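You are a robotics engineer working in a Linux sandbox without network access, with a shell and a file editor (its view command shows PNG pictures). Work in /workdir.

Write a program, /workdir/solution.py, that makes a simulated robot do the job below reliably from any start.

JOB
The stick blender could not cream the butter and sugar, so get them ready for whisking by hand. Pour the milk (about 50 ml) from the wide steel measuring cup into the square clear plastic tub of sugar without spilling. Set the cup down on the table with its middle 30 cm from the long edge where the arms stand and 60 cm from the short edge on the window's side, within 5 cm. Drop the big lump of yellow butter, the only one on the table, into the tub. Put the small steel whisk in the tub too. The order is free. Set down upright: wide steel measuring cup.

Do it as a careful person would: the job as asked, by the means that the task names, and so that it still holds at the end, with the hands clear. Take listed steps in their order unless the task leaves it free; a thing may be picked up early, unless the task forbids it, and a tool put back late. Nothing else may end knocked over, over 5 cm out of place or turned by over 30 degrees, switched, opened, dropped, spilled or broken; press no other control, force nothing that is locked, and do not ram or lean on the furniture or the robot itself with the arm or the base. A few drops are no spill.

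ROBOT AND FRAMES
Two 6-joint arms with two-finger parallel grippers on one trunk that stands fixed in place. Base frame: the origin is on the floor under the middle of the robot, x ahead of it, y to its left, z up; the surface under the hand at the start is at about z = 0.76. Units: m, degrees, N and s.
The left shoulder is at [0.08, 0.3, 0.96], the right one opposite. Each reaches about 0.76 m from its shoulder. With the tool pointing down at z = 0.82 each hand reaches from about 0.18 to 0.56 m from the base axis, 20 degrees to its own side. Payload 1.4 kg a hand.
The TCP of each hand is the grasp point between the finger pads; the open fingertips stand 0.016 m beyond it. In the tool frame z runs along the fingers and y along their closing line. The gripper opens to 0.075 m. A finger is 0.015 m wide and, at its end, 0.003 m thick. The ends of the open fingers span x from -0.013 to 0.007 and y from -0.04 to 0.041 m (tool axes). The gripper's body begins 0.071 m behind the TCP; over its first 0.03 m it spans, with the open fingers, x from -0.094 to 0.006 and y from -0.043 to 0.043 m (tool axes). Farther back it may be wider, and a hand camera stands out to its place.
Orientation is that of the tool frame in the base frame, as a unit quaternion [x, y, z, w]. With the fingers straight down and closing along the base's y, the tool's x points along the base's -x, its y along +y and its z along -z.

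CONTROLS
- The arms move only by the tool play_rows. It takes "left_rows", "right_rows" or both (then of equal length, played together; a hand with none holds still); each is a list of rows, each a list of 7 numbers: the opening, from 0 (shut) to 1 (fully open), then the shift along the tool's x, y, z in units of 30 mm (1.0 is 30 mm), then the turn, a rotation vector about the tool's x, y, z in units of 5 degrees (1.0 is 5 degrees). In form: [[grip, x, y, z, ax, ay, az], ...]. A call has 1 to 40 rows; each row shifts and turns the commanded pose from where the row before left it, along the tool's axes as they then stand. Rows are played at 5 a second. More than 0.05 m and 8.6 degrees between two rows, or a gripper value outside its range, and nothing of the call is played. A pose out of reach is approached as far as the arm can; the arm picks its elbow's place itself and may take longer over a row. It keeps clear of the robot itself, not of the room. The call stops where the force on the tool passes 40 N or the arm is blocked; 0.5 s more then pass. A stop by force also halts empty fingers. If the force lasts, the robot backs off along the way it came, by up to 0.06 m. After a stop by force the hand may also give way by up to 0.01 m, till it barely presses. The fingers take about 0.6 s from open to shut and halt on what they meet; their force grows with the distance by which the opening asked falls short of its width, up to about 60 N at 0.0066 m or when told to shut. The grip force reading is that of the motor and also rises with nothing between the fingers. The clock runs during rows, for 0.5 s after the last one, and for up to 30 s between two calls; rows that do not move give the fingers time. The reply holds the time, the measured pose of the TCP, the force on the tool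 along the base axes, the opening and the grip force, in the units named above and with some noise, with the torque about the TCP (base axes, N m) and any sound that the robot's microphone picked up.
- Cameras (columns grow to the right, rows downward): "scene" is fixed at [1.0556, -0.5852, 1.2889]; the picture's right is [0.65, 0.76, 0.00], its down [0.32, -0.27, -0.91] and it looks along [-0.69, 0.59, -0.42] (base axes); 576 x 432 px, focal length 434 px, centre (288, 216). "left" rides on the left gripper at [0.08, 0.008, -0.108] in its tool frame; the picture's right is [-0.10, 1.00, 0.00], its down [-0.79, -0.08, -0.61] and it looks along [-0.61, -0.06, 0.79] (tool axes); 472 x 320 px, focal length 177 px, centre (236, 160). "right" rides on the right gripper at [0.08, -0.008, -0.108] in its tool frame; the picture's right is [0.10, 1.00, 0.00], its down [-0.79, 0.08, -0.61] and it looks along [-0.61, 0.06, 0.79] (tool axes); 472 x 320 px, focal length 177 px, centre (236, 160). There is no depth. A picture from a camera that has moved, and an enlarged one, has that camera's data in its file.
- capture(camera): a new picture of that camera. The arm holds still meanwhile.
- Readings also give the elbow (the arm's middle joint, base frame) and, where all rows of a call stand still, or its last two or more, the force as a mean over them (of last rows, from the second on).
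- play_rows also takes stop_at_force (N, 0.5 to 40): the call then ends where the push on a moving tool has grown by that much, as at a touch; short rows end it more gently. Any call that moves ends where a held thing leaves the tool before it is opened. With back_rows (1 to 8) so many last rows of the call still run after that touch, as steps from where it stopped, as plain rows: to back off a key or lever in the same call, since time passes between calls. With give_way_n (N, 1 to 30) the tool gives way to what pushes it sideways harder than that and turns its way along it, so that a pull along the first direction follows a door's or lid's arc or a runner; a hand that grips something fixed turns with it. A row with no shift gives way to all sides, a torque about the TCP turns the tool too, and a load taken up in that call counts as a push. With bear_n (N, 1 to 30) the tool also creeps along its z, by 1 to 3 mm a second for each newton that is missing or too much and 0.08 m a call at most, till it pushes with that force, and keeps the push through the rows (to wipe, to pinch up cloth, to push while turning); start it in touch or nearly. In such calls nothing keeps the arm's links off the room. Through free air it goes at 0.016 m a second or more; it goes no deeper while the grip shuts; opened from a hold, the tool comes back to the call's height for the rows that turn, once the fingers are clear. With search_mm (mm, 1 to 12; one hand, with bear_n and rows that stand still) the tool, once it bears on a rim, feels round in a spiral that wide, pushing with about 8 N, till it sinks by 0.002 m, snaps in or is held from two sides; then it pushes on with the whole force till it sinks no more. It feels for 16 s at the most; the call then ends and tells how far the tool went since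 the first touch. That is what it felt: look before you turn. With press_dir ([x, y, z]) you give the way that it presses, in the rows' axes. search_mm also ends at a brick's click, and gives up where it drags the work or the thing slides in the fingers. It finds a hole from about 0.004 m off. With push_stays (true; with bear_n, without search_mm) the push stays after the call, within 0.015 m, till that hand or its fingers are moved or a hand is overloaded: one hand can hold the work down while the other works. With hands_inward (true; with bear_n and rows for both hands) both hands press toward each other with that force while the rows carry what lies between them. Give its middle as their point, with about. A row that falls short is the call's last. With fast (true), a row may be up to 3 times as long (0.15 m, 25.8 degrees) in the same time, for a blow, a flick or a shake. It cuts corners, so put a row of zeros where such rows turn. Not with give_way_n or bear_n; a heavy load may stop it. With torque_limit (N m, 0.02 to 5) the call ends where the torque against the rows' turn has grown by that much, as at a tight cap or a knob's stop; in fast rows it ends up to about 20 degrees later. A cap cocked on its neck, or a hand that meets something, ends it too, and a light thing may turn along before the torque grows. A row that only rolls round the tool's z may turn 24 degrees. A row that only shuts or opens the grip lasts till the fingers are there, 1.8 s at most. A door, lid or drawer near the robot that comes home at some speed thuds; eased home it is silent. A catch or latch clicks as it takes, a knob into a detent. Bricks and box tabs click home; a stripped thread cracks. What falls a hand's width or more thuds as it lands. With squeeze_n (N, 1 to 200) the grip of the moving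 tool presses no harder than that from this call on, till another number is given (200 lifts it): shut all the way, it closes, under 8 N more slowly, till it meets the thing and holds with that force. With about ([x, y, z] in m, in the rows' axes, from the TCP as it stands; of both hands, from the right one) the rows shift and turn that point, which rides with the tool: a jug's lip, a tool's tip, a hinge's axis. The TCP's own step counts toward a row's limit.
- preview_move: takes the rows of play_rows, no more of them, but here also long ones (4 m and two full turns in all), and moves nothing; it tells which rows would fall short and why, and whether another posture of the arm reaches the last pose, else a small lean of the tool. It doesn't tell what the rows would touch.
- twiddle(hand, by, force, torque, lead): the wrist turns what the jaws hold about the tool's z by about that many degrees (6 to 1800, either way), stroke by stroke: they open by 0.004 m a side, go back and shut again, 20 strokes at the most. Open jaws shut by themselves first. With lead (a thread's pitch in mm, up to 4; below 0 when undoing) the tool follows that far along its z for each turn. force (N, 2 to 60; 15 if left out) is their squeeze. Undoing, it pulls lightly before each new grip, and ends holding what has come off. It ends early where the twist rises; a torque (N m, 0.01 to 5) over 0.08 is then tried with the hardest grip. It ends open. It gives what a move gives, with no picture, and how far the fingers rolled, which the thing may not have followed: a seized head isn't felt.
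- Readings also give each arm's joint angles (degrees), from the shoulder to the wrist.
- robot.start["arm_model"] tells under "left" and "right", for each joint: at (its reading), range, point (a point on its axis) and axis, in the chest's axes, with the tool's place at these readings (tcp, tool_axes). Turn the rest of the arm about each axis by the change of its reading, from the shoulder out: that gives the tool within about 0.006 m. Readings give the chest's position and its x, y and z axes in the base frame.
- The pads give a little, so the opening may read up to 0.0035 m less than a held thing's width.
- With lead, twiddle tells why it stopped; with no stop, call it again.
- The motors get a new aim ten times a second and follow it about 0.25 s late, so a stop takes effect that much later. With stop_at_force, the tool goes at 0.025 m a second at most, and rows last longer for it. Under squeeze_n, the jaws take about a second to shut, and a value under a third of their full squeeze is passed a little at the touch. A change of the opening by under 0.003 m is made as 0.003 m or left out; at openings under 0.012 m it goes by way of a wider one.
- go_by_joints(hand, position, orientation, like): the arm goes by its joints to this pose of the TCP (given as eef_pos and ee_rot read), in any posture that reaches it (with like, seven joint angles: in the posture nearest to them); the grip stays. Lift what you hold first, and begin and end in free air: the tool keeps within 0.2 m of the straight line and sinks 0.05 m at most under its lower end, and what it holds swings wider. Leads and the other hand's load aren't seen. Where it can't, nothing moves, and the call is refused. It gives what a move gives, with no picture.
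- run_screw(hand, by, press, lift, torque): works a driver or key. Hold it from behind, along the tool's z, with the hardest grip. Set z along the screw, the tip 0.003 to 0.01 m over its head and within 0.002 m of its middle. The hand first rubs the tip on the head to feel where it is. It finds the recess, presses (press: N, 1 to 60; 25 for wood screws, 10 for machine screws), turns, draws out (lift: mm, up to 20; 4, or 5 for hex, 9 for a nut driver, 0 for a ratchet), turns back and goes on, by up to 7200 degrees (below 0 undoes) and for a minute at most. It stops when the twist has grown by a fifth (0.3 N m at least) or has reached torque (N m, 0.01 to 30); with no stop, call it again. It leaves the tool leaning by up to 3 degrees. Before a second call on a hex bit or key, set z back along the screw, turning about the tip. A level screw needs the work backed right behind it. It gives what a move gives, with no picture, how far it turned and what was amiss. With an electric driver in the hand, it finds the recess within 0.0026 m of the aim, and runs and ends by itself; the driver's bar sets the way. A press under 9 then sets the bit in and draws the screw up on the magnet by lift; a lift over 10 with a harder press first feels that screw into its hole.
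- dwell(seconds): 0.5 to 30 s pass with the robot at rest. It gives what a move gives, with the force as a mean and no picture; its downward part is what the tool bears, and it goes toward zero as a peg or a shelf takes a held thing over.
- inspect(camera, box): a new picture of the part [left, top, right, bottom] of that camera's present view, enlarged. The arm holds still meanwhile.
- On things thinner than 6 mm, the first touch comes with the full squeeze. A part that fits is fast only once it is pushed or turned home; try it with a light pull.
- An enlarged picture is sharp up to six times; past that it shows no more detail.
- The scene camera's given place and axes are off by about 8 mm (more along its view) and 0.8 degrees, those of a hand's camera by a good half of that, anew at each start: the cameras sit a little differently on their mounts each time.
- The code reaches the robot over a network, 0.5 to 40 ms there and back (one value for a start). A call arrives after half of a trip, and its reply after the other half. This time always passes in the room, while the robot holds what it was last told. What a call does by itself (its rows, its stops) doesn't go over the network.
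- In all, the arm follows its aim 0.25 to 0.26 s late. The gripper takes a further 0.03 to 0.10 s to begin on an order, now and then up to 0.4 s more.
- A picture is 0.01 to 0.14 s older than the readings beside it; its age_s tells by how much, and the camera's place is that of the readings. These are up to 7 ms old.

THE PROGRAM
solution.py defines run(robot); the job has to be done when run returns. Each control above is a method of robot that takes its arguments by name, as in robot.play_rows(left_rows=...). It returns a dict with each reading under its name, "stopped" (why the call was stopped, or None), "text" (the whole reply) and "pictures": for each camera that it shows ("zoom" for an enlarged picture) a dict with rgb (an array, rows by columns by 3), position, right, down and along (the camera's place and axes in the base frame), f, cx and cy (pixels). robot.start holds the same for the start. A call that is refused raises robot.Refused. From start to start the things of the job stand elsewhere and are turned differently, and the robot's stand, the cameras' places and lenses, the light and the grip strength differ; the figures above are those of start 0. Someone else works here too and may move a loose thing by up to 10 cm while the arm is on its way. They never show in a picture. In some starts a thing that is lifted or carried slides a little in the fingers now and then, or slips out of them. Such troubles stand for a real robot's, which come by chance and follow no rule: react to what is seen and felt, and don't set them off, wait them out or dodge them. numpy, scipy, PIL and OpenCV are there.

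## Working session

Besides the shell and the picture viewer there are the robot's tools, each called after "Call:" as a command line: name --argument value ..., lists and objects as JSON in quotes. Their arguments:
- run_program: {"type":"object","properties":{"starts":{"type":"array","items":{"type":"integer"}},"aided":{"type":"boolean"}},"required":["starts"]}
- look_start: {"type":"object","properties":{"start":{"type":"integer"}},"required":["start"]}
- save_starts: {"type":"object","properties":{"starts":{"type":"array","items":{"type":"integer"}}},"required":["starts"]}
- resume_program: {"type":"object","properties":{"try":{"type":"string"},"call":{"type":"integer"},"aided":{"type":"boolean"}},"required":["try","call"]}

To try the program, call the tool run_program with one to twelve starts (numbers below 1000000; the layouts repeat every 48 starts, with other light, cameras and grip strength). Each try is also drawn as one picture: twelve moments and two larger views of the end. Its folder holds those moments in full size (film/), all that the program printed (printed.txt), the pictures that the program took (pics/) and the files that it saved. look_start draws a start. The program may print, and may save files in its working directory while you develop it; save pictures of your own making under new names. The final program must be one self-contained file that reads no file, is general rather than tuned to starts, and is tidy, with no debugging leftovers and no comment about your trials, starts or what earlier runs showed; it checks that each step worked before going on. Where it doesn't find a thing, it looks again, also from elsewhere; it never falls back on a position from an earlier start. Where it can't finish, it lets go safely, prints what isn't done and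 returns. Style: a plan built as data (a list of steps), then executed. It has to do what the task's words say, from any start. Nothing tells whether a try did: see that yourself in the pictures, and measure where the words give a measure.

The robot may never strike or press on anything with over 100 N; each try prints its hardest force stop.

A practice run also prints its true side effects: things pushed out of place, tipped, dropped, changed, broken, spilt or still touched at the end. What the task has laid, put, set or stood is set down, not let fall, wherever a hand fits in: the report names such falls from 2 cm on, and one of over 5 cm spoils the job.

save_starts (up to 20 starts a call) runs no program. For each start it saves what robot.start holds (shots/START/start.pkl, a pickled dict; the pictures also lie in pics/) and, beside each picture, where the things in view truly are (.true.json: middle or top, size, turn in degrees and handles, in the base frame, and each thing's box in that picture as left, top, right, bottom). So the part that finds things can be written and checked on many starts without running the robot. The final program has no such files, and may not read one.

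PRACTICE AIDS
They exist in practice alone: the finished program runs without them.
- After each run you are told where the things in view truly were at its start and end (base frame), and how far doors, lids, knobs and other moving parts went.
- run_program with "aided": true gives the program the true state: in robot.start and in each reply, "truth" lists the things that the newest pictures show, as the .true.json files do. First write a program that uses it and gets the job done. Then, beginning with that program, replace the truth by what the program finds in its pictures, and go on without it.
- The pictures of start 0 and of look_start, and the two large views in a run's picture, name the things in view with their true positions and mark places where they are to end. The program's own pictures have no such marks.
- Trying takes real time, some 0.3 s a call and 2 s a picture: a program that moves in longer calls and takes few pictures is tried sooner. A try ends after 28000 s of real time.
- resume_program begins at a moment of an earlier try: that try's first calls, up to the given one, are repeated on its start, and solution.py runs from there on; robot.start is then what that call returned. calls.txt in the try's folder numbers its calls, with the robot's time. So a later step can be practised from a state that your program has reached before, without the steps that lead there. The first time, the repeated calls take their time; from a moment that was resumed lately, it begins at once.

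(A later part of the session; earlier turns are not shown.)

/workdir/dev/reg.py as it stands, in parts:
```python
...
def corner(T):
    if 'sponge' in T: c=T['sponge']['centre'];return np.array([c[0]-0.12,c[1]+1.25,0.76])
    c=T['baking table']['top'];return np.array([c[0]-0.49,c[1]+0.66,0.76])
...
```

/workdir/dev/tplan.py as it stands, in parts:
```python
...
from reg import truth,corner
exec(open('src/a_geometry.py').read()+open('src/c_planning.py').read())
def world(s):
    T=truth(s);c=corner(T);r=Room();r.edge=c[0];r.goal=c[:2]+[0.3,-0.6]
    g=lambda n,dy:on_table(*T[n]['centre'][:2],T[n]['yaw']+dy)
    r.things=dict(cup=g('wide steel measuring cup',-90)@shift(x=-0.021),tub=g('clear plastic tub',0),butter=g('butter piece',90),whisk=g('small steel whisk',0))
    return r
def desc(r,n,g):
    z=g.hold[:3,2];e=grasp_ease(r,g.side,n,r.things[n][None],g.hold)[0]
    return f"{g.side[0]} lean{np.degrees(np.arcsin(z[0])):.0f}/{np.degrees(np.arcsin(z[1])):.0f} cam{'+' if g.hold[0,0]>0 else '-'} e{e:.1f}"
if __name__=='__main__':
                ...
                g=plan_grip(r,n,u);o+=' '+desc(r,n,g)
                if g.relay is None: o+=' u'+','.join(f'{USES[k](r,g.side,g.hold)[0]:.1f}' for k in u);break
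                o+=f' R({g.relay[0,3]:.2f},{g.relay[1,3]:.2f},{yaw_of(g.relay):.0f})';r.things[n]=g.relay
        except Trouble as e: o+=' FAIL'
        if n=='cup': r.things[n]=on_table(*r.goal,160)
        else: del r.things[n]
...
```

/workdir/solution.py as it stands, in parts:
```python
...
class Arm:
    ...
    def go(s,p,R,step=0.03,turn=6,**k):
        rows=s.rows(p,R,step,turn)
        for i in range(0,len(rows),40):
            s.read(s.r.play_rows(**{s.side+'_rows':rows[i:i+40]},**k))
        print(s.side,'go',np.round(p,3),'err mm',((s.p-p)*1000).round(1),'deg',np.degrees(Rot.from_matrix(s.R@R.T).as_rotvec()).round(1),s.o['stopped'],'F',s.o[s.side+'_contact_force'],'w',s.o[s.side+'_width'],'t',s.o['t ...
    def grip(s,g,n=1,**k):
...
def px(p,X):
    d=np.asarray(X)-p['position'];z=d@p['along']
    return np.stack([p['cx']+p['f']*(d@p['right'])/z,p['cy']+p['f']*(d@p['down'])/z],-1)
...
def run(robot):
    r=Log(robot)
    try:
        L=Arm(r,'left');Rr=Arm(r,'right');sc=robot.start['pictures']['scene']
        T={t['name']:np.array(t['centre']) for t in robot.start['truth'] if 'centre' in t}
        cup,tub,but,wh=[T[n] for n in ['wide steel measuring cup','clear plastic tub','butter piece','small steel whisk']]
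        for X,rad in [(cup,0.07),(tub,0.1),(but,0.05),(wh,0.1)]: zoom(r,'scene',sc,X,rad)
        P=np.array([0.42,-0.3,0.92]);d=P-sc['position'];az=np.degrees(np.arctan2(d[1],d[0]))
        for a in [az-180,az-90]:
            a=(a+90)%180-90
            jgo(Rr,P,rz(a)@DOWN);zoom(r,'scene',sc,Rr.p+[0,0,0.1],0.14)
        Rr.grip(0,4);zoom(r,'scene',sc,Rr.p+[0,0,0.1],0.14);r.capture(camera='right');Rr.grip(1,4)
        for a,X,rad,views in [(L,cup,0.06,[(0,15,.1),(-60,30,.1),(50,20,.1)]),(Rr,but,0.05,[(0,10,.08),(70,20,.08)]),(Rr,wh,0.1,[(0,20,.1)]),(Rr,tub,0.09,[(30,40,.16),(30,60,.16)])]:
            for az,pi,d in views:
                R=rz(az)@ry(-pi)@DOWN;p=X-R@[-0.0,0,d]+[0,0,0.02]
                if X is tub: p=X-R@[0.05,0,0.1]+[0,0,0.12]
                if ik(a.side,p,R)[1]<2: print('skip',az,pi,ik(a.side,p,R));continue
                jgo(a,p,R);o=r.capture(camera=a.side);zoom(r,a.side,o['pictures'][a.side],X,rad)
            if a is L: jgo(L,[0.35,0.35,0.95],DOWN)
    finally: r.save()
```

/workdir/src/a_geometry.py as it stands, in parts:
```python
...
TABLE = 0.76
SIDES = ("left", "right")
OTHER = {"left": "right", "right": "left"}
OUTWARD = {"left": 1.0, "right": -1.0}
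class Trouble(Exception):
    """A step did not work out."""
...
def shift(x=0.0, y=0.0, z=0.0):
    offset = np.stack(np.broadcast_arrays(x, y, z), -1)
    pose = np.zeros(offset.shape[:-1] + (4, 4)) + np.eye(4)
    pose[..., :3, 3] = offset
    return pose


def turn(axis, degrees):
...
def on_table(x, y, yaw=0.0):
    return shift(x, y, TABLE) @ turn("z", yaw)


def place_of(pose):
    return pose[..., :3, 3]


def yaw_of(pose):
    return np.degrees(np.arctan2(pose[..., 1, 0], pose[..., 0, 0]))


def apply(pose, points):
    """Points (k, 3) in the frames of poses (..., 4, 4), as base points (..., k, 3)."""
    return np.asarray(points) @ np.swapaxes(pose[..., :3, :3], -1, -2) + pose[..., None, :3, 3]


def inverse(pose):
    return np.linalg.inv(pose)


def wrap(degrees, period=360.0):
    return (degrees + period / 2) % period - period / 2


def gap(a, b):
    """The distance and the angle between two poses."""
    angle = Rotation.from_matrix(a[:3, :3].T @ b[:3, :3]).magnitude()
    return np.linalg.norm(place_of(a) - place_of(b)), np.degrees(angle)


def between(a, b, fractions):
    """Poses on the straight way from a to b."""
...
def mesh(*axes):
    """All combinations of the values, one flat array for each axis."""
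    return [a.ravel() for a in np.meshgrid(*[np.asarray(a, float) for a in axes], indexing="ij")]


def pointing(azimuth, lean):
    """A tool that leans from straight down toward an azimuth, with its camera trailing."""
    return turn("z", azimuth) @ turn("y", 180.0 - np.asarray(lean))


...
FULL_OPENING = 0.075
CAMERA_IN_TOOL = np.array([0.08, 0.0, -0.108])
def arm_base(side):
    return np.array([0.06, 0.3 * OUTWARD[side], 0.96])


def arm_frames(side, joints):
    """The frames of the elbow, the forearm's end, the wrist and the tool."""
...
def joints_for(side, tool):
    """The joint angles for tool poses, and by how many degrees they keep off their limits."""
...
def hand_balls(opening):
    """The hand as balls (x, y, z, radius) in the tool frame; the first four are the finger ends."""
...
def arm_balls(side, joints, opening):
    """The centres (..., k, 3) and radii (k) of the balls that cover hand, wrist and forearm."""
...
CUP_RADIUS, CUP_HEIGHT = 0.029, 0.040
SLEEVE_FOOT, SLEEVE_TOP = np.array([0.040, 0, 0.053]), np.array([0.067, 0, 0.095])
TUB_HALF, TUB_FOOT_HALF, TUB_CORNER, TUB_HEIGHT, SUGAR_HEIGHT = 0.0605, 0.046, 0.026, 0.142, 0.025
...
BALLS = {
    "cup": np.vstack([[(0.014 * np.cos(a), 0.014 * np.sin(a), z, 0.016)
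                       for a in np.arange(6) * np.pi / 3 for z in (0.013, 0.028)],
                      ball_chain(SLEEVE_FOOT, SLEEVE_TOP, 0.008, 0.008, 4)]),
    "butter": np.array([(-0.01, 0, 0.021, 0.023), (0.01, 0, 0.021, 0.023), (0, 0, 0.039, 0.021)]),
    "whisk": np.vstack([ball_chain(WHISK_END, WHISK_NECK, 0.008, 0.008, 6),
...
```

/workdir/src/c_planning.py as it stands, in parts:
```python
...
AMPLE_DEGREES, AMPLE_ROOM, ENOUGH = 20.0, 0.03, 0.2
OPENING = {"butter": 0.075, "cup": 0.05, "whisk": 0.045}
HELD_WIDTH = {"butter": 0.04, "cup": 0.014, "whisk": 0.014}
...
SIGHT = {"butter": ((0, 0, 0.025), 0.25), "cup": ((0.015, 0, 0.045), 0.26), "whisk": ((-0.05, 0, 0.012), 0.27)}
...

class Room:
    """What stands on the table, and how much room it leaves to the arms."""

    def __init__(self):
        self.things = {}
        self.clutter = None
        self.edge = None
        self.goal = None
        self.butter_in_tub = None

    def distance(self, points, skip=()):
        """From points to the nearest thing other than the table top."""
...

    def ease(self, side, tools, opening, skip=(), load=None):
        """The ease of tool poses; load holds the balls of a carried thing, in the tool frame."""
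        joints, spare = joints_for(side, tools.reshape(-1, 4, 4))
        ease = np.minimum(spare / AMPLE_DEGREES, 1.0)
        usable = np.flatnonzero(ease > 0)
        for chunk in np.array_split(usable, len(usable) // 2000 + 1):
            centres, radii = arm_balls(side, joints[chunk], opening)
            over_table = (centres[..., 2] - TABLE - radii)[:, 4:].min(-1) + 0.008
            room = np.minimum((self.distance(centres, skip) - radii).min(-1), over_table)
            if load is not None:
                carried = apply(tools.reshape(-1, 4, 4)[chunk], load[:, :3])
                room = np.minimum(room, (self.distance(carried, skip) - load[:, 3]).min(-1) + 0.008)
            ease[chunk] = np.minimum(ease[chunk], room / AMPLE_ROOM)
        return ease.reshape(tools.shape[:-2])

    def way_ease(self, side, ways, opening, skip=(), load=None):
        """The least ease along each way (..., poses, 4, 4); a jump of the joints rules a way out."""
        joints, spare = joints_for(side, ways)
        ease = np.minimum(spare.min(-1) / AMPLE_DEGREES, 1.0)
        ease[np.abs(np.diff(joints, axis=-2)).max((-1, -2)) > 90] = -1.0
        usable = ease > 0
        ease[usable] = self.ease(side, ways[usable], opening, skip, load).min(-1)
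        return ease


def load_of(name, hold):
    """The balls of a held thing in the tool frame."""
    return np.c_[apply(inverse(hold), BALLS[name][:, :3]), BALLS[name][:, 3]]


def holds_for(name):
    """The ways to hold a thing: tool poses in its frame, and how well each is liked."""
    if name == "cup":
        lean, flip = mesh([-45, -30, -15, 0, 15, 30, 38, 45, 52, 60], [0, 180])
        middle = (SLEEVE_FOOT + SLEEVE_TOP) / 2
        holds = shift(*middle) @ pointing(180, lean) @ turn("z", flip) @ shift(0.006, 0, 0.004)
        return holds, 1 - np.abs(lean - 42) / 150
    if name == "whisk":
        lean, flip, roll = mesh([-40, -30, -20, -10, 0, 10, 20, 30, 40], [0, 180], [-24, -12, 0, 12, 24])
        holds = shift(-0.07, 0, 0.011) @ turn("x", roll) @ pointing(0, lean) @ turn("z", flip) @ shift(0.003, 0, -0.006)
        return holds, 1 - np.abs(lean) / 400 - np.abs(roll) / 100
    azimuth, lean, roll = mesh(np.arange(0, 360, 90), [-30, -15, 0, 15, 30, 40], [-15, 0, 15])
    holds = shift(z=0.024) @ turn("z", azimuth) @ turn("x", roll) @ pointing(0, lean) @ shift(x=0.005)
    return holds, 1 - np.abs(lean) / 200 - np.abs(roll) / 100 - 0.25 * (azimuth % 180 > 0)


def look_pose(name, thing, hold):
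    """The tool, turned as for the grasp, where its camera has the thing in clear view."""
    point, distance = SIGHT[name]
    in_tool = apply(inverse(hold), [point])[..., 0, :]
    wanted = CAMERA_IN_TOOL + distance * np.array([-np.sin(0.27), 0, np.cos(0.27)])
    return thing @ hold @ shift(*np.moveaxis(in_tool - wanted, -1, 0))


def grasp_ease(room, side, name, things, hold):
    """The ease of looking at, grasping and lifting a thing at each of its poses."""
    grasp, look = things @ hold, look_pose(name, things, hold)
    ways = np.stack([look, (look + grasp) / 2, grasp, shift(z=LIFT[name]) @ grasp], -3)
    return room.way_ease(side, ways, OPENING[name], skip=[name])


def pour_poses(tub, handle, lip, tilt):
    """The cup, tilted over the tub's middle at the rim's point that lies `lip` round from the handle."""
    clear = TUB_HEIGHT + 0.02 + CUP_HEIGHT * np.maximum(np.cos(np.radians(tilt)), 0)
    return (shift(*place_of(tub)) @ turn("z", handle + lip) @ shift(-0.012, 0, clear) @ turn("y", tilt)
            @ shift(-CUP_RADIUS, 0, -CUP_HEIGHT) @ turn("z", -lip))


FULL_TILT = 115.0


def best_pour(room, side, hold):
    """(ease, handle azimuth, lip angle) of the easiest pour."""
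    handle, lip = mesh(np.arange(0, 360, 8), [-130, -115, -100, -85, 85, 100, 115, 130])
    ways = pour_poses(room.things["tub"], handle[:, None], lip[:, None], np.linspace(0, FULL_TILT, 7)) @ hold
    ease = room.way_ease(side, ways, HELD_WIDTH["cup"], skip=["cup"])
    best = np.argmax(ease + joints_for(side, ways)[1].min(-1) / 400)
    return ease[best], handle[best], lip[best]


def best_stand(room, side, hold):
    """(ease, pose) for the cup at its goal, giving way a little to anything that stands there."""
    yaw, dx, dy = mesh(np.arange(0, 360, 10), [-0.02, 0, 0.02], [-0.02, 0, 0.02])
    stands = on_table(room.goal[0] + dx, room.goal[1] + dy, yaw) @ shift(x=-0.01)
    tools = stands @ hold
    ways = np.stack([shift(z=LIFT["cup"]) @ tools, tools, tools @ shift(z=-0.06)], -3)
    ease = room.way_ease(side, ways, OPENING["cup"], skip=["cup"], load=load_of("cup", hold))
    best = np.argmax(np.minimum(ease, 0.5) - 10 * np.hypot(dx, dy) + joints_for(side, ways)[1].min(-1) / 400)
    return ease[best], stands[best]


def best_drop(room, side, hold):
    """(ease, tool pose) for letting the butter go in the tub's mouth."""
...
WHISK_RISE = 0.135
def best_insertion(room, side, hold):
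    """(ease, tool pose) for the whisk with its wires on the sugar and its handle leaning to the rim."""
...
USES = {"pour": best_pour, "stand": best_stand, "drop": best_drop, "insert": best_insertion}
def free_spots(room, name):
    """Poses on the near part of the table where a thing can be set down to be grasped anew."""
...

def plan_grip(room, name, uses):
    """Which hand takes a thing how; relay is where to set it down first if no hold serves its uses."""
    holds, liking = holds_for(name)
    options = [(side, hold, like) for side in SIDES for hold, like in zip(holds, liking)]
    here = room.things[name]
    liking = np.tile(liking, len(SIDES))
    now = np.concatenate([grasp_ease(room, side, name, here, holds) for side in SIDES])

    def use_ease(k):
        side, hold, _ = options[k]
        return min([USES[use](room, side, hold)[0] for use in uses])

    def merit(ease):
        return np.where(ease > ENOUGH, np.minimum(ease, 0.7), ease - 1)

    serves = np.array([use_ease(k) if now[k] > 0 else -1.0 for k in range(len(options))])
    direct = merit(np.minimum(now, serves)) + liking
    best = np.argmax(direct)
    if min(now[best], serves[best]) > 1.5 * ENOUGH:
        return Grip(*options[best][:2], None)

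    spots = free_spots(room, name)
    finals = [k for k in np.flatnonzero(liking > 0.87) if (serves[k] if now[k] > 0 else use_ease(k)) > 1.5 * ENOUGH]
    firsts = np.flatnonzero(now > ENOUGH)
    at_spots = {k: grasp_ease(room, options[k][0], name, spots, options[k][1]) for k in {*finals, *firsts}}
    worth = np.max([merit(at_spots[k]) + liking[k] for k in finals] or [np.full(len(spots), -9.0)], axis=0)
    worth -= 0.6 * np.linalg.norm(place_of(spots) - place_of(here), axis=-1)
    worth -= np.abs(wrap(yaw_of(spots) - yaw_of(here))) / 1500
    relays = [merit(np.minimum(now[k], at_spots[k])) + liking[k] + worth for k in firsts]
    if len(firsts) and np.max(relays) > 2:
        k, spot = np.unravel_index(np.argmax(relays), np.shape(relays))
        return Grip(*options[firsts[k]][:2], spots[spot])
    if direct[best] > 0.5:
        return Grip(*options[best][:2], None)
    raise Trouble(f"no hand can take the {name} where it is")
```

```bash
cd /workdir; python - <<'E'
s=open('src/c_planning.py').read()
a=s.index('def holds_for');b=s.index('def pour_poses')
s=s[:a]+'''def holds_for(name):
    """The ways to hold a thing."""
    def family(poses, liking, opening, width, serves=True):
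        return [Hold(pose, like, opening, width, serves) for pose, like in zip(poses, liking)]

    if name == "cup":
        lean, flip = mesh([-45, -30, -15, 0, 15, 30, 45, 52, 58, 64], [0, 180])
        poses = shift(*(SLEEVE_FOOT + SLEEVE_TOP) / 2) @ pointing(180, lean) @ turn("z", flip) @ shift(0.006, 0, 0.004)
        holds = family(poses, 1 - np.abs(lean - 45) / 250, 0.05, 0.014)
        azimuth, lean = mesh([-40, -20, 0, 20, 40, 145, 160, 180, 200, 215], [0, 15, 28, 40])
        poses = shift(z=0.024) @ pointing(azimuth, lean) @ shift(x=0.005)
        hand, handle = hand_balls(FULL_OPENING), BALLS["cup"][-4:]
        apart = np.linalg.norm(apply(poses, hand[:, :3])[:, :, None] - handle[:, :3], axis=-1)
        clear = (apart - hand[:, 3:] - handle[:, 3]).min((1, 2)) > 0.006
        return holds + family(poses[clear], 0.55 - lean[clear] / 400, FULL_OPENING, 2 * CUP_RADIUS, False)
    if name == "whisk":
        lean, flip, roll = mesh([-40, -30, -20, -10, 0, 10, 20, 30, 40], [0, 180], [-24, -12, 0, 12, 24])
        poses = shift(-0.07, 0, 0.011) @ turn("x", roll) @ pointing(0, lean) @ turn("z", flip) @ shift(0.003, 0, -0.006)
        return family(poses, 1 - np.abs(lean) / 400 - np.abs(roll) / 100, 0.045, 0.014)
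    azimuth, lean, roll = mesh(np.arange(0, 360, 90), [-30, -15, 0, 15, 30, 40], [-15, 0, 15])
    poses = shift(z=0.024) @ turn("z", azimuth) @ turn("x", roll) @ pointing(0, lean) @ shift(x=0.005)
    return family(poses, 1 - np.abs(lean) / 200 - np.abs(roll) / 100 - 0.25 * (azimuth % 180 > 0), FULL_OPENING, 0.04)


def look_pose(name, thing, hold):
    """The tool, turned as for the grasp, where its camera has the thing in clear view."""
    point, distance, angle = SIGHT[name]
    in_tool = apply(inverse(hold), [point])[0]
    wanted = CAMERA_IN_TOOL + distance * turn("y", -angle)[:3, 2]
    return thing @ hold @ shift(*(in_tool - wanted))


def grasp_ease(room, side, name, things, hold):
    """The ease of looking at, grasping and lifting a thing at each of its poses."""
    grasp, look = things @ hold.pose, look_pose(name, things, hold.pose)
    ways = np.stack([look, grasp @ shift(z=-0.04), grasp, shift(z=0.06) @ grasp], -3)
    return room.way_ease(side, ways, hold.opening, skip=[name])


'''+s[b:]
a=s.index('OPENING = {');b=s.index('class Room')
s=s[:a]+'''SIGHT = {"butter": ((0, 0, 0.025), 0.25, 13), "cup": ((0.01, 0, 0.04), 0.26, 10), "whisk": ((-0.04, 0, 0.012), 0.28, 17)}
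PARK = {side: shift(0.27, 0.4 * OUTWARD[side], 1.03) @ pointing(0, 20) for side in SIDES}

Hold = namedtuple("Hold", "pose liking opening width serves")
Grip = namedtuple("Grip", "side hold relay")


'''+s[b:]
s=s.replace('HELD_WIDTH["cup"]','0.014').replace('OPENING["cup"]','0.05').replace('LIFT["cup"]','0.1')
a=s.index('def plan_grip')
s=s[:a]+'''def plan_grip(room, name, uses):
    """Which hand takes a thing how; relay is where to set it down first if no hold serves its uses."""
    options = [(side, hold) for side in SIDES for hold in holds_for(name)]
    here = room.things[name]
    liking = np.array([hold.liking for _, hold in options])
    now = np.array([grasp_ease(room, side, name, here[None], hold)[0] for side, hold in options])
    serves = np.array([min(USES[use](room, side, hold.pose)[0] for use in uses)
                       if hold.serves and (ease > 0 or hold.liking > 0.89) else -1.0
                       for ease, (side, hold) in zip(now, options)])

    def merit(ease):
        return np.where(ease > ENOUGH, np.minimum(ease, 0.7), ease - 3)

    direct = merit(np.minimum(now, serves)) + liking
    best = np.argmax(direct)
    if min(now[best], serves[best]) > 1.5 * ENOUGH:
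        return Grip(*options[best], None)

    spots = free_spots(room, name)
    firsts, finals = np.flatnonzero(now > ENOUGH), np.flatnonzero(serves > 1.5 * ENOUGH)
    there = {k: grasp_ease(room, options[k][0], name, spots, options[k][1]) for k in {*firsts, *finals}}
    worth = np.full(len(spots), -9.0)
    for k in finals:
        worth = np.maximum(worth, merit(np.minimum(there[k], serves[k])) + liking[k])
    handy = np.hypot(spots[:, 0, 3] - room.edge - 0.12, np.abs(spots[:, 1, 3]) - 0.15)
    worth = np.where(worth > 0, worth + 1, -5 * handy)
    worth -= 0.6 * np.linalg.norm(place_of(spots) - place_of(here), axis=-1)
    worth -= np.abs(wrap(yaw_of(spots) - yaw_of(here))) / 1500
    relays = np.array([merit(np.minimum(now[k], there[k])) + liking[k] + worth for k in firsts])
    if relays.size and relays.max() > (2 if direct[best] > 0 else 0):
        k, spot = np.unravel_index(np.argmax(relays), relays.shape)
        return Grip(*options[firsts[k]], spots[spot])
    if direct[best] > 0:
        return Grip(*options[best], None)
    raise Trouble(f"no hand can take the {name} where it is")


def joint_way(side, start, end):
    """Tool poses on the way on which all joints turn evenly."""
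    first, last = joints_for(side, start)[0], joints_for(side, end)[0]
    count = int(np.abs(last - first).max() / 4) + 2
    return arm_frames(side, np.linspace(first, last, count))[-1]


def free_way(room, side, start, end, opening, skip=(), load=None):
    """A way of the tool from start to end that keeps clear of everything."""
    def rated(stops):
        way = np.concatenate([joint_way(side, a, b) for a, b in zip(stops, stops[1:])])
        clear = room.clearance(side, joints_for(side, way)[0], opening, skip, load, lifted=True)
        travelled = np.r_[0, np.cumsum(np.linalg.norm(np.diff(place_of(way), axis=0), axis=-1))]
        wanted = np.minimum(0.035, np.minimum(clear[0] + travelled / 6, clear[-1] + (travelled[-1] - travelled) / 6))
        return np.maximum(wanted - clear - 0.002, 0).max(), travelled[-1], way

    lack, _, way = rated([start, end])
    if lack == 0:
        return way

    def eased(pose):
        joints = joints_for(side, pose)[0]
        poses = [pose, shift(z=0.06) @ pose, pose @ shift(z=-0.06)]
        poses += [arm_frames(side, joints - [0, rise, 0, 0, 0, 0])[-1] for rise in (12, 28)]
        return [p for p in poses if p is pose or joints_for(side, p)[1] > 2]

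    ways = [rated([start, a, b, end]) for a in eased(start) for b in eased(end)]
    ways += [rated([start, a, PARK[side], b, end]) for a in eased(start)[::2] for b in eased(end)[::2]]
    lack, _, way = min(ways, key=lambda w: 100 * w[0] + w[1])
    if lack > 0.02:
        raise Trouble("no clear way for the hand")
    return way


def level_way(room, name, side, hold, start, end, lowest):
    """A way of the tool on which a held thing keeps upright: up, across round the arm's base, down."""
    def polar(pose):
        x, y, _ = place_of(pose) - arm_base(side)
        return np.array([np.hypot(x, y), np.degrees(np.arctan2(y, x)), yaw_of(pose)])

    def ease_of(way):
        return room.way_ease(side, way[None], 0.02, [name], load_of(name, hold))[0]

    first, last = polar(start), polar(end)
    ways = []
    for height in (lowest, lowest + 0.03, 0.08, 0.12, TUB_HEIGHT + 0.025):
        for pull in (0, 0.05, 0.1):
            for extra in (0, -360, 360):
                last[2] = first[2] + wrap(yaw_of(end) - first[2]) + extra
                t = np.linspace(0, 1, 25)
                radius, angle, yaw = (first + t[:, None] * (last - first)).T
                radius -= pull * np.sin(np.pi * t)
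                across = (shift(*arm_base(side)[:2], TABLE + max(height, lowest)) @ turn("z", angle)
                          @ shift(x=radius) @ turn("z", yaw - angle))
                way = np.concatenate([between(start, across[0], [0, 0.5]), across, between(across[-1], end, [0.5, 1])]) @ hold
                ways.append((min(ease_of(way[2:-2]), 0.6) - height - pull - abs(extra) / 1000, way))
    way = max(ways, key=lambda w: w[0])[1]
    if ease_of(way[2:-2]) < 0.05:
        raise Trouble(f"no level way for the {name}")
    return way
'''
a=s.index('    def ease(self');b=s.index('    def way_ease')
s=s[:a]+'''    def clearance(self, side, joints, opening, skip=(), load=None, lifted=False):
        """The room round an arm in postures (n, 6); load holds a carried thing's balls in the tool frame."""
        centres, radii = arm_balls(side, joints, opening)
        over_table = centres[..., 2] - TABLE - radii + 0.008
        room = over_table[:, 0 if lifted else 4:].min(-1)
        if load is not None:
            carried = apply(arm_frames(side, joints)[-1], load[:, :3])
            room = np.minimum(room, (self.distance(carried, skip) - load[:, 3]).min(-1) + 0.008)
            if lifted:
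                room = np.minimum(room, (carried[..., 2] - TABLE - load[:, 3]).min(-1) + 0.008)
        others, sizes = self.parked[OTHER[side]]
        to_other = np.linalg.norm(centres[:, -12:, None] - others[-12:], axis=-1) - sizes[-12:] - radii[-12:, None]
        return np.minimum.reduce([room, (self.distance(centres, skip) - radii).min(-1), to_other.min((1, 2)) - 0.02])

    def ease(self, side, tools, opening, skip=(), load=None):
        joints, spare = joints_for(side, tools.reshape(-1, 4, 4))
        ease = np.minimum(spare / AMPLE_DEGREES, 1.0)
        usable = np.flatnonzero(ease > 0)
        for first in range(0, len(usable), 2000):
            chunk = usable[first:first + 2000]
            ease[chunk] = np.minimum(ease[chunk], self.clearance(side, joints[chunk], opening, skip, load) / AMPLE_ROOM)
        return ease.reshape(tools.shape[:-2])

'''+s[b:]
s=s.replace('''        self.butter_in_tub = None
''','''        self.butter_in_tub = None
        self.parked = {side: arm_balls(side, joints_for(side, PARK[side])[0], FULL_OPENING) for side in SIDES}
''')
open('src/c_planning.py','w').write(s)
s=open('dev/tplan.py').read()
s=s.replace("z=g.hold[:3,2]","z=g.hold.pose[:3,2]").replace("g.hold[0,0]","g.hold.pose[0,0]").replace("g.side,g.hold)[0]:.1f","g.side,g.hold.pose)[0]:.1f").replace("e{e:.1f}","{'' if g.hold.serves else 'BODY '}e{e:.1f}")
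s=s.replace(";r.things[n]=g.relay",";level_way(r,n,g.side,g.hold.pose,r.things[n],g.relay,0.02);r.things[n]=g.relay").replace("o+=' FAIL'","o+=' FAIL '+str(e)")
s=s.replace("for k in u);break","""for k in u)
                if g.relay is None and n=='cup':
                    e,h,l=best_pour(r,g.side,g.hold.pose);P=pour_poses(r.things['tub'],h,l,0);level_way(r,n,g.side,g.hold.pose,r.things[n],P,0.03);level_way(r,n,g.side,g.hold.pose,P,best_stand(r,g.side,g.hold.pose)[1],0.03);o+=f' lip{l:.0f}'
                if g.relay is None: break""")
open('dev/tplan.py','w').write(s)
E
cat > src/d_motion.py <<'E'


# ---------------------------------------------------------------- moving

Pace = namedtuple("Pace", "step angle")
BRISK, STEADY, GENTLE, CREEP = Pace(0.04, 7.0), Pace(0.025, 5.0), Pace(0.014, 3.5), Pace(0.006, 2.0)


class Hand:
    """One arm with its gripper: what it was told (aim) and what it reads (tool, width)."""

    def __init__(self, robot, side):
        self.robot, self.side = robot, side
        self.read(robot.start)
        self.aim = self.tool
        self.opening = FULL_OPENING

    def read(self, reply):
        self.tool = shift(*reply[f"{self.side}_eef_pos"])
        self.tool[:3, :3] = Rotation.from_quat(reply[f"{self.side}_ee_rot"]).as_matrix()
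        self.width = reply[f"{self.side}_width"]

    def play(self, poses, **options):
        """Plays one row for each pose; returns why the call fell short, or None."""
        rows = []
        for pose in poses:
            step = inverse(self.aim) @ pose
            spin = Rotation.from_matrix(step[:3, :3]).as_rotvec(degrees=True)
            rows.append([float(v) for v in (self.opening / FULL_OPENING, *place_of(step) / 0.03, *spin / 5)])
            self.aim = pose
        try:
            reply = self.robot.play_rows(**{f"{self.side}_rows": rows}, **options)
        except self.robot.Refused as refusal:
            self.aim = self.tool
            return str(refusal)
        self.read(reply)
        problem = reply["stopped"] or next((key for key in reply if "out of reach" in key), None)
        if problem:
            self.aim = self.tool
        return problem

    def follow(self, way, pace, **options):
        """Goes through the poses, starting and stopping softly; returns why it fell short, or None."""
        way = [self.aim, *way]
        lengths = [max(d / pace.step, a / pace.angle) + 1e-9 for d, a in map(gap, way, way[1:])]
        marks = np.r_[0, np.cumsum(lengths)]
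        calls = int(marks[-1] / 35) + 1
        share = marks[-1] / calls
        count = int(share) + 3
        speeds = np.minimum(np.minimum(np.arange(1, count + 1), np.arange(count, 0, -1)) / 3, 1)
        for call in range(calls):
            at = np.interp(share * (call + np.cumsum(speeds) / speeds.sum()), marks, np.arange(len(way)))
            legs = np.minimum(at.astype(int), len(way) - 2)
            problem = self.play([between(way[k], way[k + 1], [t - k])[0] for k, t in zip(legs, at)], **options)
            if problem:
                return problem
        return None

    def move(self, way, pace, **options):
        problem = self.follow(way, pace, **options)
        if problem:
            raise Trouble(f"the {self.side} hand stopped: {problem}")

    def settle(self, target, within=0.0015):
        """Makes up for the soft joints' lag."""
        for _ in range(2):
            miss = place_of(target) - place_of(self.tool)
            if not within < np.linalg.norm(miss) < 0.025:
                return
            self.move([shift(*miss) @ self.aim], CREEP)

    def set_fingers(self, opening, **options):
        self.opening = opening
        self.play([self.aim] * 2, **options)
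E
cat > dev/job1.py <<'E'

import pickle
class Log:
    def __init__(s,robot): s.r=robot;s.start=robot.start;s.Refused=robot.Refused;s.L=[('start',{},robot.start)];s.T={};s.note(robot.start,'');s.tag=''
    def note(s,o,n):
        for t in o.get('truth',[]):
            k={'butter piece':'butter','clear plastic tub':'tub','wide steel measuring cup':'cup','small steel whisk':'whisk'}.get(t['name'])
            if t['name']=='sponge': s.corner=np.array(t['centre'][:2])+[-0.12,1.25]
            if k:
                if k in s.T and np.linalg.norm(np.subtract(t['centre'],s.T[k]['centre']))>0.003: print('     TRUE',len(s.L),s.tag,k,s.T[k]['centre'],'->',t['centre'],t['yaw'],t['tilt'])
                s.T[k]=t
    def __getattr__(s,n):
        def f(**k):
            o=getattr(s.r,n)(**k);s.L.append((n,dict(k,tag=s.tag),o));s.note(o,n)
            if o.get('stopped'): print('     STOP',len(s.L),s.tag,o['stopped'])
            for x in o:
                if 'sound' in x or 'heard' in x or 'reach' in x: print('     ',x,o[x])
            return o
        return f
    def save(s): pickle.dump(s.L,open('log.pkl','wb'))
def run(robot):
    r=Log(robot);H={s:Hand(r,s) for s in SIDES};room=Room();room.edge=r.corner[0];room.goal=r.corner+[0.3,-0.6]
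    def upd(skip=()):
        for k,t in r.T.items():
            if k in skip or k in done: continue
            p=on_table(*t['centre'][:2],t['yaw']+{'cup':-90,'butter':90}.get(k,0));room.things[k]=p@shift(x=-0.021) if k=='cup' else p
    def shot(side,tag,X=None,rad=0.1):
        r.tag=tag;p=r.capture(camera=side)['pictures'][side]
        if X is not None:
            d=X-p['position'];z=d@p['along'];u=np.array([p['cx']+p['f']*(d@p['right'])/z,p['cy']+p['f']*(d@p['down'])/z]);s=p['f']*rad/z;Hh,W=p['rgb'].shape[:2]
            b=[int(x) for x in [max(0,u[0]-s*W/Hh),max(0,u[1]-s),min(W,u[0]+s*W/Hh),min(Hh,u[1]+s)]]
            if b[2]-b[0]>10 and b[3]-b[1]>10: r.inspect(camera=side,box=b)
    def go(h,T,skip=(),load=None): h.move(free_way(room,h.side,h.aim,T,max(h.width,h.opening),skip,load),BRISK if load is None else STEADY)
    def info(h,t): o=[l for l in r.L if l[0]=='play_rows'][-1][2];print('  ',t,'t',o['time'],'w',h.width,'F',o[h.side+'_contact_force'],'lag',((place_of(h.tool)-place_of(h.aim))*1000).round(1))
    def pick(n,uses):
        for i in range(5):
            upd();g=plan_grip(room,n,uses);h=H[g.side];o=H[OTHER[g.side]]
            if gap(o.aim,PARK[o.side])[0]>0.02: go(o,PARK[o.side])
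            print(n,g.side,g.hold.pose[:3,2].round(2),g.hold.width,g.relay is not None)
            h.opening=g.hold.opening;old=room.things[n];go(h,look_pose(n,old,g.hold.pose));shot(h.side,'look '+n,place_of(old)+[0,0,.035],0.12 if n=='whisk' else 0.07);upd()
            if gap(old,room.things[n])[0]>0.01: continue
            G=room.things[n]@g.hold.pose;h.move([G@shift(z=-0.035)],STEADY);h.settle(G@shift(z=-0.035));shot(h.side,'near '+n);upd()
            if gap(old,room.things[n])[0]>0.01: h.move([G@shift(z=-0.07)],STEADY);continue
            r.tag='down';h.follow([G],CREEP,stop_at_force=15);info(h,'down')
            h.set_fingers(0,squeeze_n=6 if n=='butter' else 35);info(h,'shut');shot(h.side,'shut '+n)
            hold=inverse(room.things[n])@h.tool
            r.tag='lift';h.move([shift(z=0.02)@h.aim],CREEP);info(h,'lift');shot(h.side,'lifted '+n)
            if h.width<0.005: h.set_fingers(g.hold.opening);h.move([h.aim@shift(z=-0.06)],STEADY);continue
            if g.relay is None: return h,hold
            stand(h,n,hold,g.relay,g.hold.opening,0.02)
    def stand(h,n,hold,P,op,low):
        r.tag='carry';h.move(level_way(room,n,h.side,hold,h.aim@inverse(hold),shift(z=0.015)@P,low),GENTLE);info(h,'over');shot(h.side,'over '+n)
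        r.tag='lower';h.follow([shift(z=-0.012)@P@hold],CREEP,stop_at_force=6);info(h,'lowered');print('    height',((h.tool@inverse(hold))[2,3]-TABLE).round(4));shot(h.side,'lowered '+n)
        h.set_fingers(op);h.move([h.aim@shift(z=-0.07)],GENTLE);shot(h.side,'left '+n);upd()
    done=set()
    try:
        upd()
        for s in SIDES:
            o=OUTWARD[s];go(H[s],shift(0.29,0.2*o,1.04)@pointing(0,12));shot(s,'survey')
            go(H[s],shift(0.44,0.16*o,1.07)@pointing(-10*o,28));shot(s,'survey')
            if s=='left': go(H[s],shift(0.4,0.52,1.06)@pointing(20,25));shot(s,'edge')
            go(H[s],PARK[s]);shot(s,'park')
        h,hold=pick('butter',['drop']);e,T=best_drop(room,h.side,hold);r.tag='carry'
        go(h,shift(z=0.07)@T@shift(z=-0.09),['butter'],load_of('butter',hold));shot(h.side,'stage butter');shot('scene','stage');upd(['butter']);e,T=best_drop(room,h.side,hold)
        go(h,shift(z=0.06)@T,['butter'],load_of('butter',hold));shot(h.side,'above butter');h.move([T],GENTLE);info(h,'drop');shot('scene','drop',place_of(room.things['tub'])+[0,0,.1],0.14)
        h.set_fingers(0.058);h.move([shift(z=0.06)@T,shift(z=0.09)@T@shift(z=-0.08)],GENTLE);shot(h.side,'dropped');done.add('butter');del room.things['butter'];room.butter_in_tub=np.array(r.T['butter']['centre'])
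        h,hold=pick('cup',['pour','stand']);e,a,l=best_pour(room,h.side,hold);print('pour',e,a,l)
        P=pour_poses(room.things['tub'],a,l,0);r.tag='carry'
        h.move(level_way(room,'cup',h.side,hold,h.aim@inverse(hold),shift(z=0.02)@P@shift(x=0.03),0.03),GENTLE);shot(h.side,'stage cup');shot('scene','stage');upd(['cup']);e,a,l=best_pour(room,h.side,hold)
        tub=room.things['tub'];h.move([pour_poses(tub,a,l,0)@hold],GENTLE);h.settle(pour_poses(tub,a,l,0)@hold);shot(h.side,'above cup')
        for t0,t1 in [(0,45),(45,80),(80,FULL_TILT)]:
            r.tag='pour';h.move(pour_poses(tub,a,l,np.linspace(t0,t1,10))@hold,CREEP);info(h,'pour');shot('scene','pour',place_of(tub)+[0,0,.12],0.14)
        r.dwell(seconds=2);shot(h.side,'poured');h.move(pour_poses(tub,a,l,np.linspace(FULL_TILT,0,20))@hold,STEADY);shot(h.side,'upright')
        stand(h,'cup',hold,best_stand(room,h.side,hold)[1],0.05,0.03);print('goal',room.goal,r.T['cup'])
        h,hold=pick('whisk',['insert']);e,T=best_insertion(room,h.side,hold);r.tag='carry'
        go(h,shift(z=WHISK_RISE+0.01)@T,['whisk'],load_of('whisk',hold));shot(h.side,'stage whisk');shot('scene','stage');upd(['whisk']);e,T=best_insertion(room,h.side,hold)
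        h.move([shift(z=WHISK_RISE)@T,shift(z=0.05)@T],GENTLE);r.tag='insert';h.follow([T],CREEP,stop_at_force=6);info(h,'in');shot('scene','in',place_of(room.things['tub'])+[0,0,.12],0.16);shot(h.side,'inserted')
        h.set_fingers(0.04);h.move([h.aim@shift(z=-0.07)],GENTLE);shot('scene','end',place_of(room.things['tub'])+[0,0,.12],0.16);done.add('whisk');del room.things['whisk']
        go(h,PARK[h.side]);shot(h.side,'end')
    except Trouble as e: print('TROUBLE',e)
    finally: r.save()
E
python dev/tplan.py | cut -d'|' -f1,3; cat src/a_geometry.py src/c_planning.py src/d_motion.py dev/job1.py > solution.py
```

```text
 0 | c: l lean-45/0 cam+ e0.7 R(0.43,0.19,-135) r lean-64/0 cam+ e0.9 u0.8,0.9 lip130 
 1 | c: l lean30/-0 cam- e1.0 R(0.43,-0.04,-90) r lean-58/0 cam+ e0.8 u0.7,1.0 lip-130 
 2 | c: l lean15/-0 cam- e1.0 R(0.42,0.18,-89) r lean-64/0 cam+ e0.9 u0.6,0.9 lip115 
 3 | c: l lean29/-24 cam- BODY e0.4 R(0.47,0.12,90) l lean-58/0 cam+ e0.7 u0.7,1.0 lip-130 
 4 | c: r lean-30/0 cam+ e0.9 R(0.35,0.18,-100) r lean-64/0 cam+ e0.9 u0.8,0.9 lip130 
 5 | c: r lean-64/0 cam+ e0.9 u0.9,0.9 lip130 
 6 | c: l lean15/-0 cam- e1.0 R(0.44,0.17,-92) r lean-64/0 cam+ e0.9 u0.6,0.9 lip115 
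 7 | c: l lean-15/0 cam+ e1.0 R(0.48,0.12,180) r lean-58/0 cam+ e0.9 u0.7,0.9 lip130 
 8 | c: l lean15/-0 cam- e1.0 R(0.42,0.12,-90) r lean-58/0 cam+ e1.0 u0.7,0.7 lip-130 
 9 | c: l lean-45/0 cam+ e0.7 R(0.48,0.04,180) r lean-58/0 cam+ e0.9 u0.7,0.8 lip-130 
10 | c: l lean-45/0 cam+ e1.0 R(0.31,0.04,90) l lean-64/0 cam+ e0.6 u0.6,0.9 lip-115 
11 | c: l lean-0/0 cam- e1.0 R(0.31,0.12,-90) r lean-64/0 cam+ e0.9 u0.9,0.9 lip130 
12 | c: l lean30/-0 cam- e1.0 R(0.47,0.20,-90) r lean-64/0 cam+ e0.9 u0.9,0.5 FAIL no level way for the cup 
13 | c: l lean-45/0 cam+ e1.0 R(0.59,0.11,-180) r lean-64/0 cam+ e0.9 u0.9,0.9 lip-130 
14 | c: l lean15/-0 cam- e1.0 R(0.36,0.12,-90) r lean-64/0 cam+ e0.9 u0.9,0.9 lip130 
15 | c: l lean15/-0 cam- e1.0 R(0.43,0.22,-94) r lean-64/0 cam+ e0.9 u0.9,0.9 lip130 
16 | c: r lean-58/0 cam+ e0.6 u0.7,1.0 lip-130 
17 | c: l lean15/-0 cam- e1.0 R(0.42,0.20,-90) r lean-64/0 cam+ e0.9 u0.9,0.9 lip-130 
18 | c: l lean-64/0 cam+ e0.5 u0.6,0.9 lip-115 
19 | c: l lean15/-0 cam- e1.0 R(0.41,0.03,-79) r lean-58/0 cam+ e0.9 u0.7,1.0 lip-130 
20 | c: l lean-64/0 cam+ e0.6 u0.9,0.9 lip-130 
21 | c: l lean15/-0 cam- e1.0 R(0.43,0.20,-90) r lean-64/0 cam+ e0.8 u0.8,0.9 lip-130 
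22 | c: l lean15/-0 cam- e1.0 R(0.43,0.20,-90) r lean-64/0 cam+ e0.9 u0.9,0.9 lip-130 
23 | c: r lean-64/0 cam+ e0.9 u0.9,0.9 lip-130 
24 | c: l lean45/-0 cam- e0.9 R(0.47,0.12,-90) r lean-64/0 cam+ e0.9 u0.9,0.9 lip130 
25 | c: l lean-15/0 cam+ e1.0 R(0.48,0.12,180) r lean-58/0 cam+ e0.9 u0.7,1.0 lip-130 
26 | c: l lean-45/0 cam+ e1.0 R(0.47,0.05,-146) r lean-64/0 cam+ e0.9 u0.9,0.9 lip-130 
27 | c: l lean15/-0 cam- e1.0 R(0.36,0.04,-93) r lean-64/0 cam+ e0.9 u0.9,0.9 lip-130 
28 | c: l lean15/-0 cam- e0.7 R(0.36,0.12,-90) r lean-58/0 cam+ e1.0 u0.7,1.0 lip-130 
29 | c: l lean-30/0 cam+ e0.8 R(0.48,0.12,-150) r lean-64/0 cam+ e0.9 u0.8,0.9 lip130 
30 | c: l lean15/-0 cam- e1.0 R(0.41,0.12,-90) r lean-64/0 cam+ e0.9 u1.0,0.9 lip130 
31 | c: l lean15/-0 cam- e1.0 R(0.42,0.20,-90) r lean-64/0 cam+ e0.9 u0.9,0.9 lip-130 
32 | c: l lean15/-0 cam+ e0.8 R(0.42,0.20,-90) r lean-64/0 cam+ e0.9 u0.8,0.9 lip130 
33 | c: l lean15/-0 cam- e1.0 R(0.36,0.20,-90) r lean-64/0 cam+ e0.9 u0.8,0.7 lip130 
34 | c: l lean-12/-9 cam+ BODY e0.9 R(0.47,0.23,109) l lean-58/0 cam+ e0.9 u0.7,1.0 lip-130 
35 | c: l lean-12/9 cam+ BODY e1.0 R(0.37,0.04,-120) r lean-58/0 cam+ e1.0 u0.7,1.0 lip130 
```

Call:
run_program --starts '[0]' --aided true

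```text
start 0: the program ran to its end; ended at 161 s after 120 calls; force stops 0; side effects: none; picture: runs/006_start0/film.png
truly, at the start (base frame, m): butter piece middle [0.394, 0.04, 0.789], turned -161.0 degrees; clear plastic tub middle [0.621, -0.011, 0.831], turned 4.0 degrees; wide steel measuring cup middle [0.411, 0.188, 0.808], turned -75.0 degrees; baking table top [0.77, 0.09, 0.76], turned -90.0 degrees; small steel whisk middle [0.602, -0.268, 0.783], turned -1.0 degrees; sponge middle [0.4, -0.5, 0.776]; kitchen scale tare button middle [0.609, 0.365, 0.779], slid to -0.0 (shut 0.0, open 0.002); kitchen scale middle [0.695, 0.42, 0.769], turned -90.0 degrees; large glass mixing bowl middle [0.704, -0.517, 0.813], turned -90.0 degrees; steel serving spoon middle [0.752, -0.51, 0.833], turned -173.0 degrees; dial middle [0.61, 0.65, 0.808], turned to 0.0 degrees (shut 0.0, open 355.0); kitchen timer middle [0.61, 0.65, 0.777], turned -90.0 degrees; salt mill plunger middle [0.768, -0.099, 0.878], slid to -0.0 (shut 0.0, open 0.016); steel salt mill middle [0.768, -0.099, 0.812], turned -90.0 degrees
truly, at the end (base frame, m): butter piece middle [0.644, -0.026, 0.792], turned 123.0 degrees; clear plastic tub middle [0.621, -0.011, 0.831], turned 4.0 degrees; wide steel measuring cup middle [0.568, 0.141, 0.808], turned -48.0 degrees; baking table top [0.77, 0.09, 0.76], turned -90.0 degrees; small steel whisk middle [0.593, -0.031, 0.886], turned 20.0 degrees; sponge middle [0.4, -0.5, 0.776]; kitchen scale tare button middle [0.609, 0.365, 0.779], slid to -0.0 (shut 0.0, open 0.002)
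truly, parts that move: kitchen scale tare button slides from 0 (shut) to 2 (open) mm: -0 at the start, -0 to -0 on the way, -0 at the end; dial turns from 0 (shut) to 355 (open) degrees: 0 at the start, 0 to 0 on the way, 0 at the end; salt mill plunger slides from 0 (shut) to 16 (open) mm: -0 at the start, -0 to -0 on the way, -0 at the end
-112.0 44
   pour t 100.0 w 0.0166 F [5.2, 2.4, 0.9] lag [ -4.6  -1.1 -16.6]
     TRUE 79 pour cup [0.59, 0.006, 0.969] -> [0.607, -0.018, 0.971] -141.0 79
   pour t 104.6 w 0.0164 F [1.9, 1.5, 2.2] lag [-2.5 -0.8  1.7]
     TRUE 82 pour cup [0.607, -0.018, 0.971] -> [0.622, -0.037, 0.95] -180.0 114
   pour t 109.1 w 0.0163 F [-5.4, -0.8, 1.1] lag [-0.5  0.5  0.8]
     TRUE 87 poured cup [0.622, -0.038, 0.95] -> [0.586, 0.027, 0.977] -101.0 1
     TRUE 89 carry cup [0.586, 0.027, 0.976] -> [0.571, 0.143, 0.826] -49.0 1
   over t 123.9 w 0.0163 F [0.5, 0.7, 1.3] lag [-2.2 -0.3  2.3]
     TRUE 91 lower cup [0.571, 0.143, 0.826] -> [0.569, 0.141, 0.811] -49.0 2
     STOP 91 lower stopped in row 4 (right hand): the force on the tool changed by as much as was asked; the commanded pose now lies on the row's line, as far along as the tool got
   lowered t 125.3 w 0.0163 F [0.7, 1.6, -1.7] lag [0. 0. 0.]
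    height 0.002
     TRUE 93 lowered cup cup [0.569, 0.141, 0.811] -> [0.568, 0.141, 0.808] -48.0 0
goal [0.58 0.15] {'name': 'wide steel measuring cup', 'centre': [0.568, 0.141, 0.808], 'size': [0.058, 0.1, 0.097], 'yaw': -48.0, 'tilt': 0, 'foot_top_z': [0.76, 0.857]}
whisk right [ 0.64  0.16 -0.75] 0.014 False
     STOP 103 down stopped in row 8 (right hand): the force on the tool changed by as much as was asked; the commanded pose now lies on the row's line, as far along as the tool got
   down t 139.0 w 0.0454 F [1.5, 0.7, 0.5] lag [0. 0. 0.]
     TRUE 104 down whisk [0.602, -0.268, 0.783] -> [0.602, -0.275, 0.782] -2.0 19
   shut t 140.9 w 0.0163 F [0.6, 0.6, 0.8] lag [0. 0. 0.]
     TRUE 106 lift whisk [0.602, -0.275, 0.782] -> [0.595, -0.275, 0.788] -2.0 19
   lift t 142.7 w 0.0163 F [0.3, -0.6, -3.2] lag [ -6.7   0.1 -11.4]
     TRUE 108 carry whisk [0.595, -0.275, 0.788] -> [0.595, -0.027, 1.023] 4.0 93
     TRUE 111 stage whisk [0.595, -0.027, 1.023] -> [0.598, -0.026, 0.92] 3.0 93
     TRUE 112 insert butter [0.644, -0.028, 0.799] -> [0.644, -0.026, 0.792] 125.0 69
     TRUE 112 insert whisk [0.598, -0.026, 0.92] -> [0.603, -0.023, 0.901] 4.0 94
     STOP 112 insert stopped in row 11 (right hand): the force on the tool changed by as much as was asked; the commanded pose now lies on the row's line, as far along as the tool got
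   in t 153.8 w 0.0163 F [-0.3, -0.1, -0.7] lag [0. 0. 0.]
     TRUE 116 inserted whisk [0.603, -0.023, 0.901] -> [0.603, -0.019, 0.896] 4.0 87
     TRUE 117 inserted whisk [0.603, -0.019, 0.896] -> [0.593, -0.031, 0.886] 20.0 89
```

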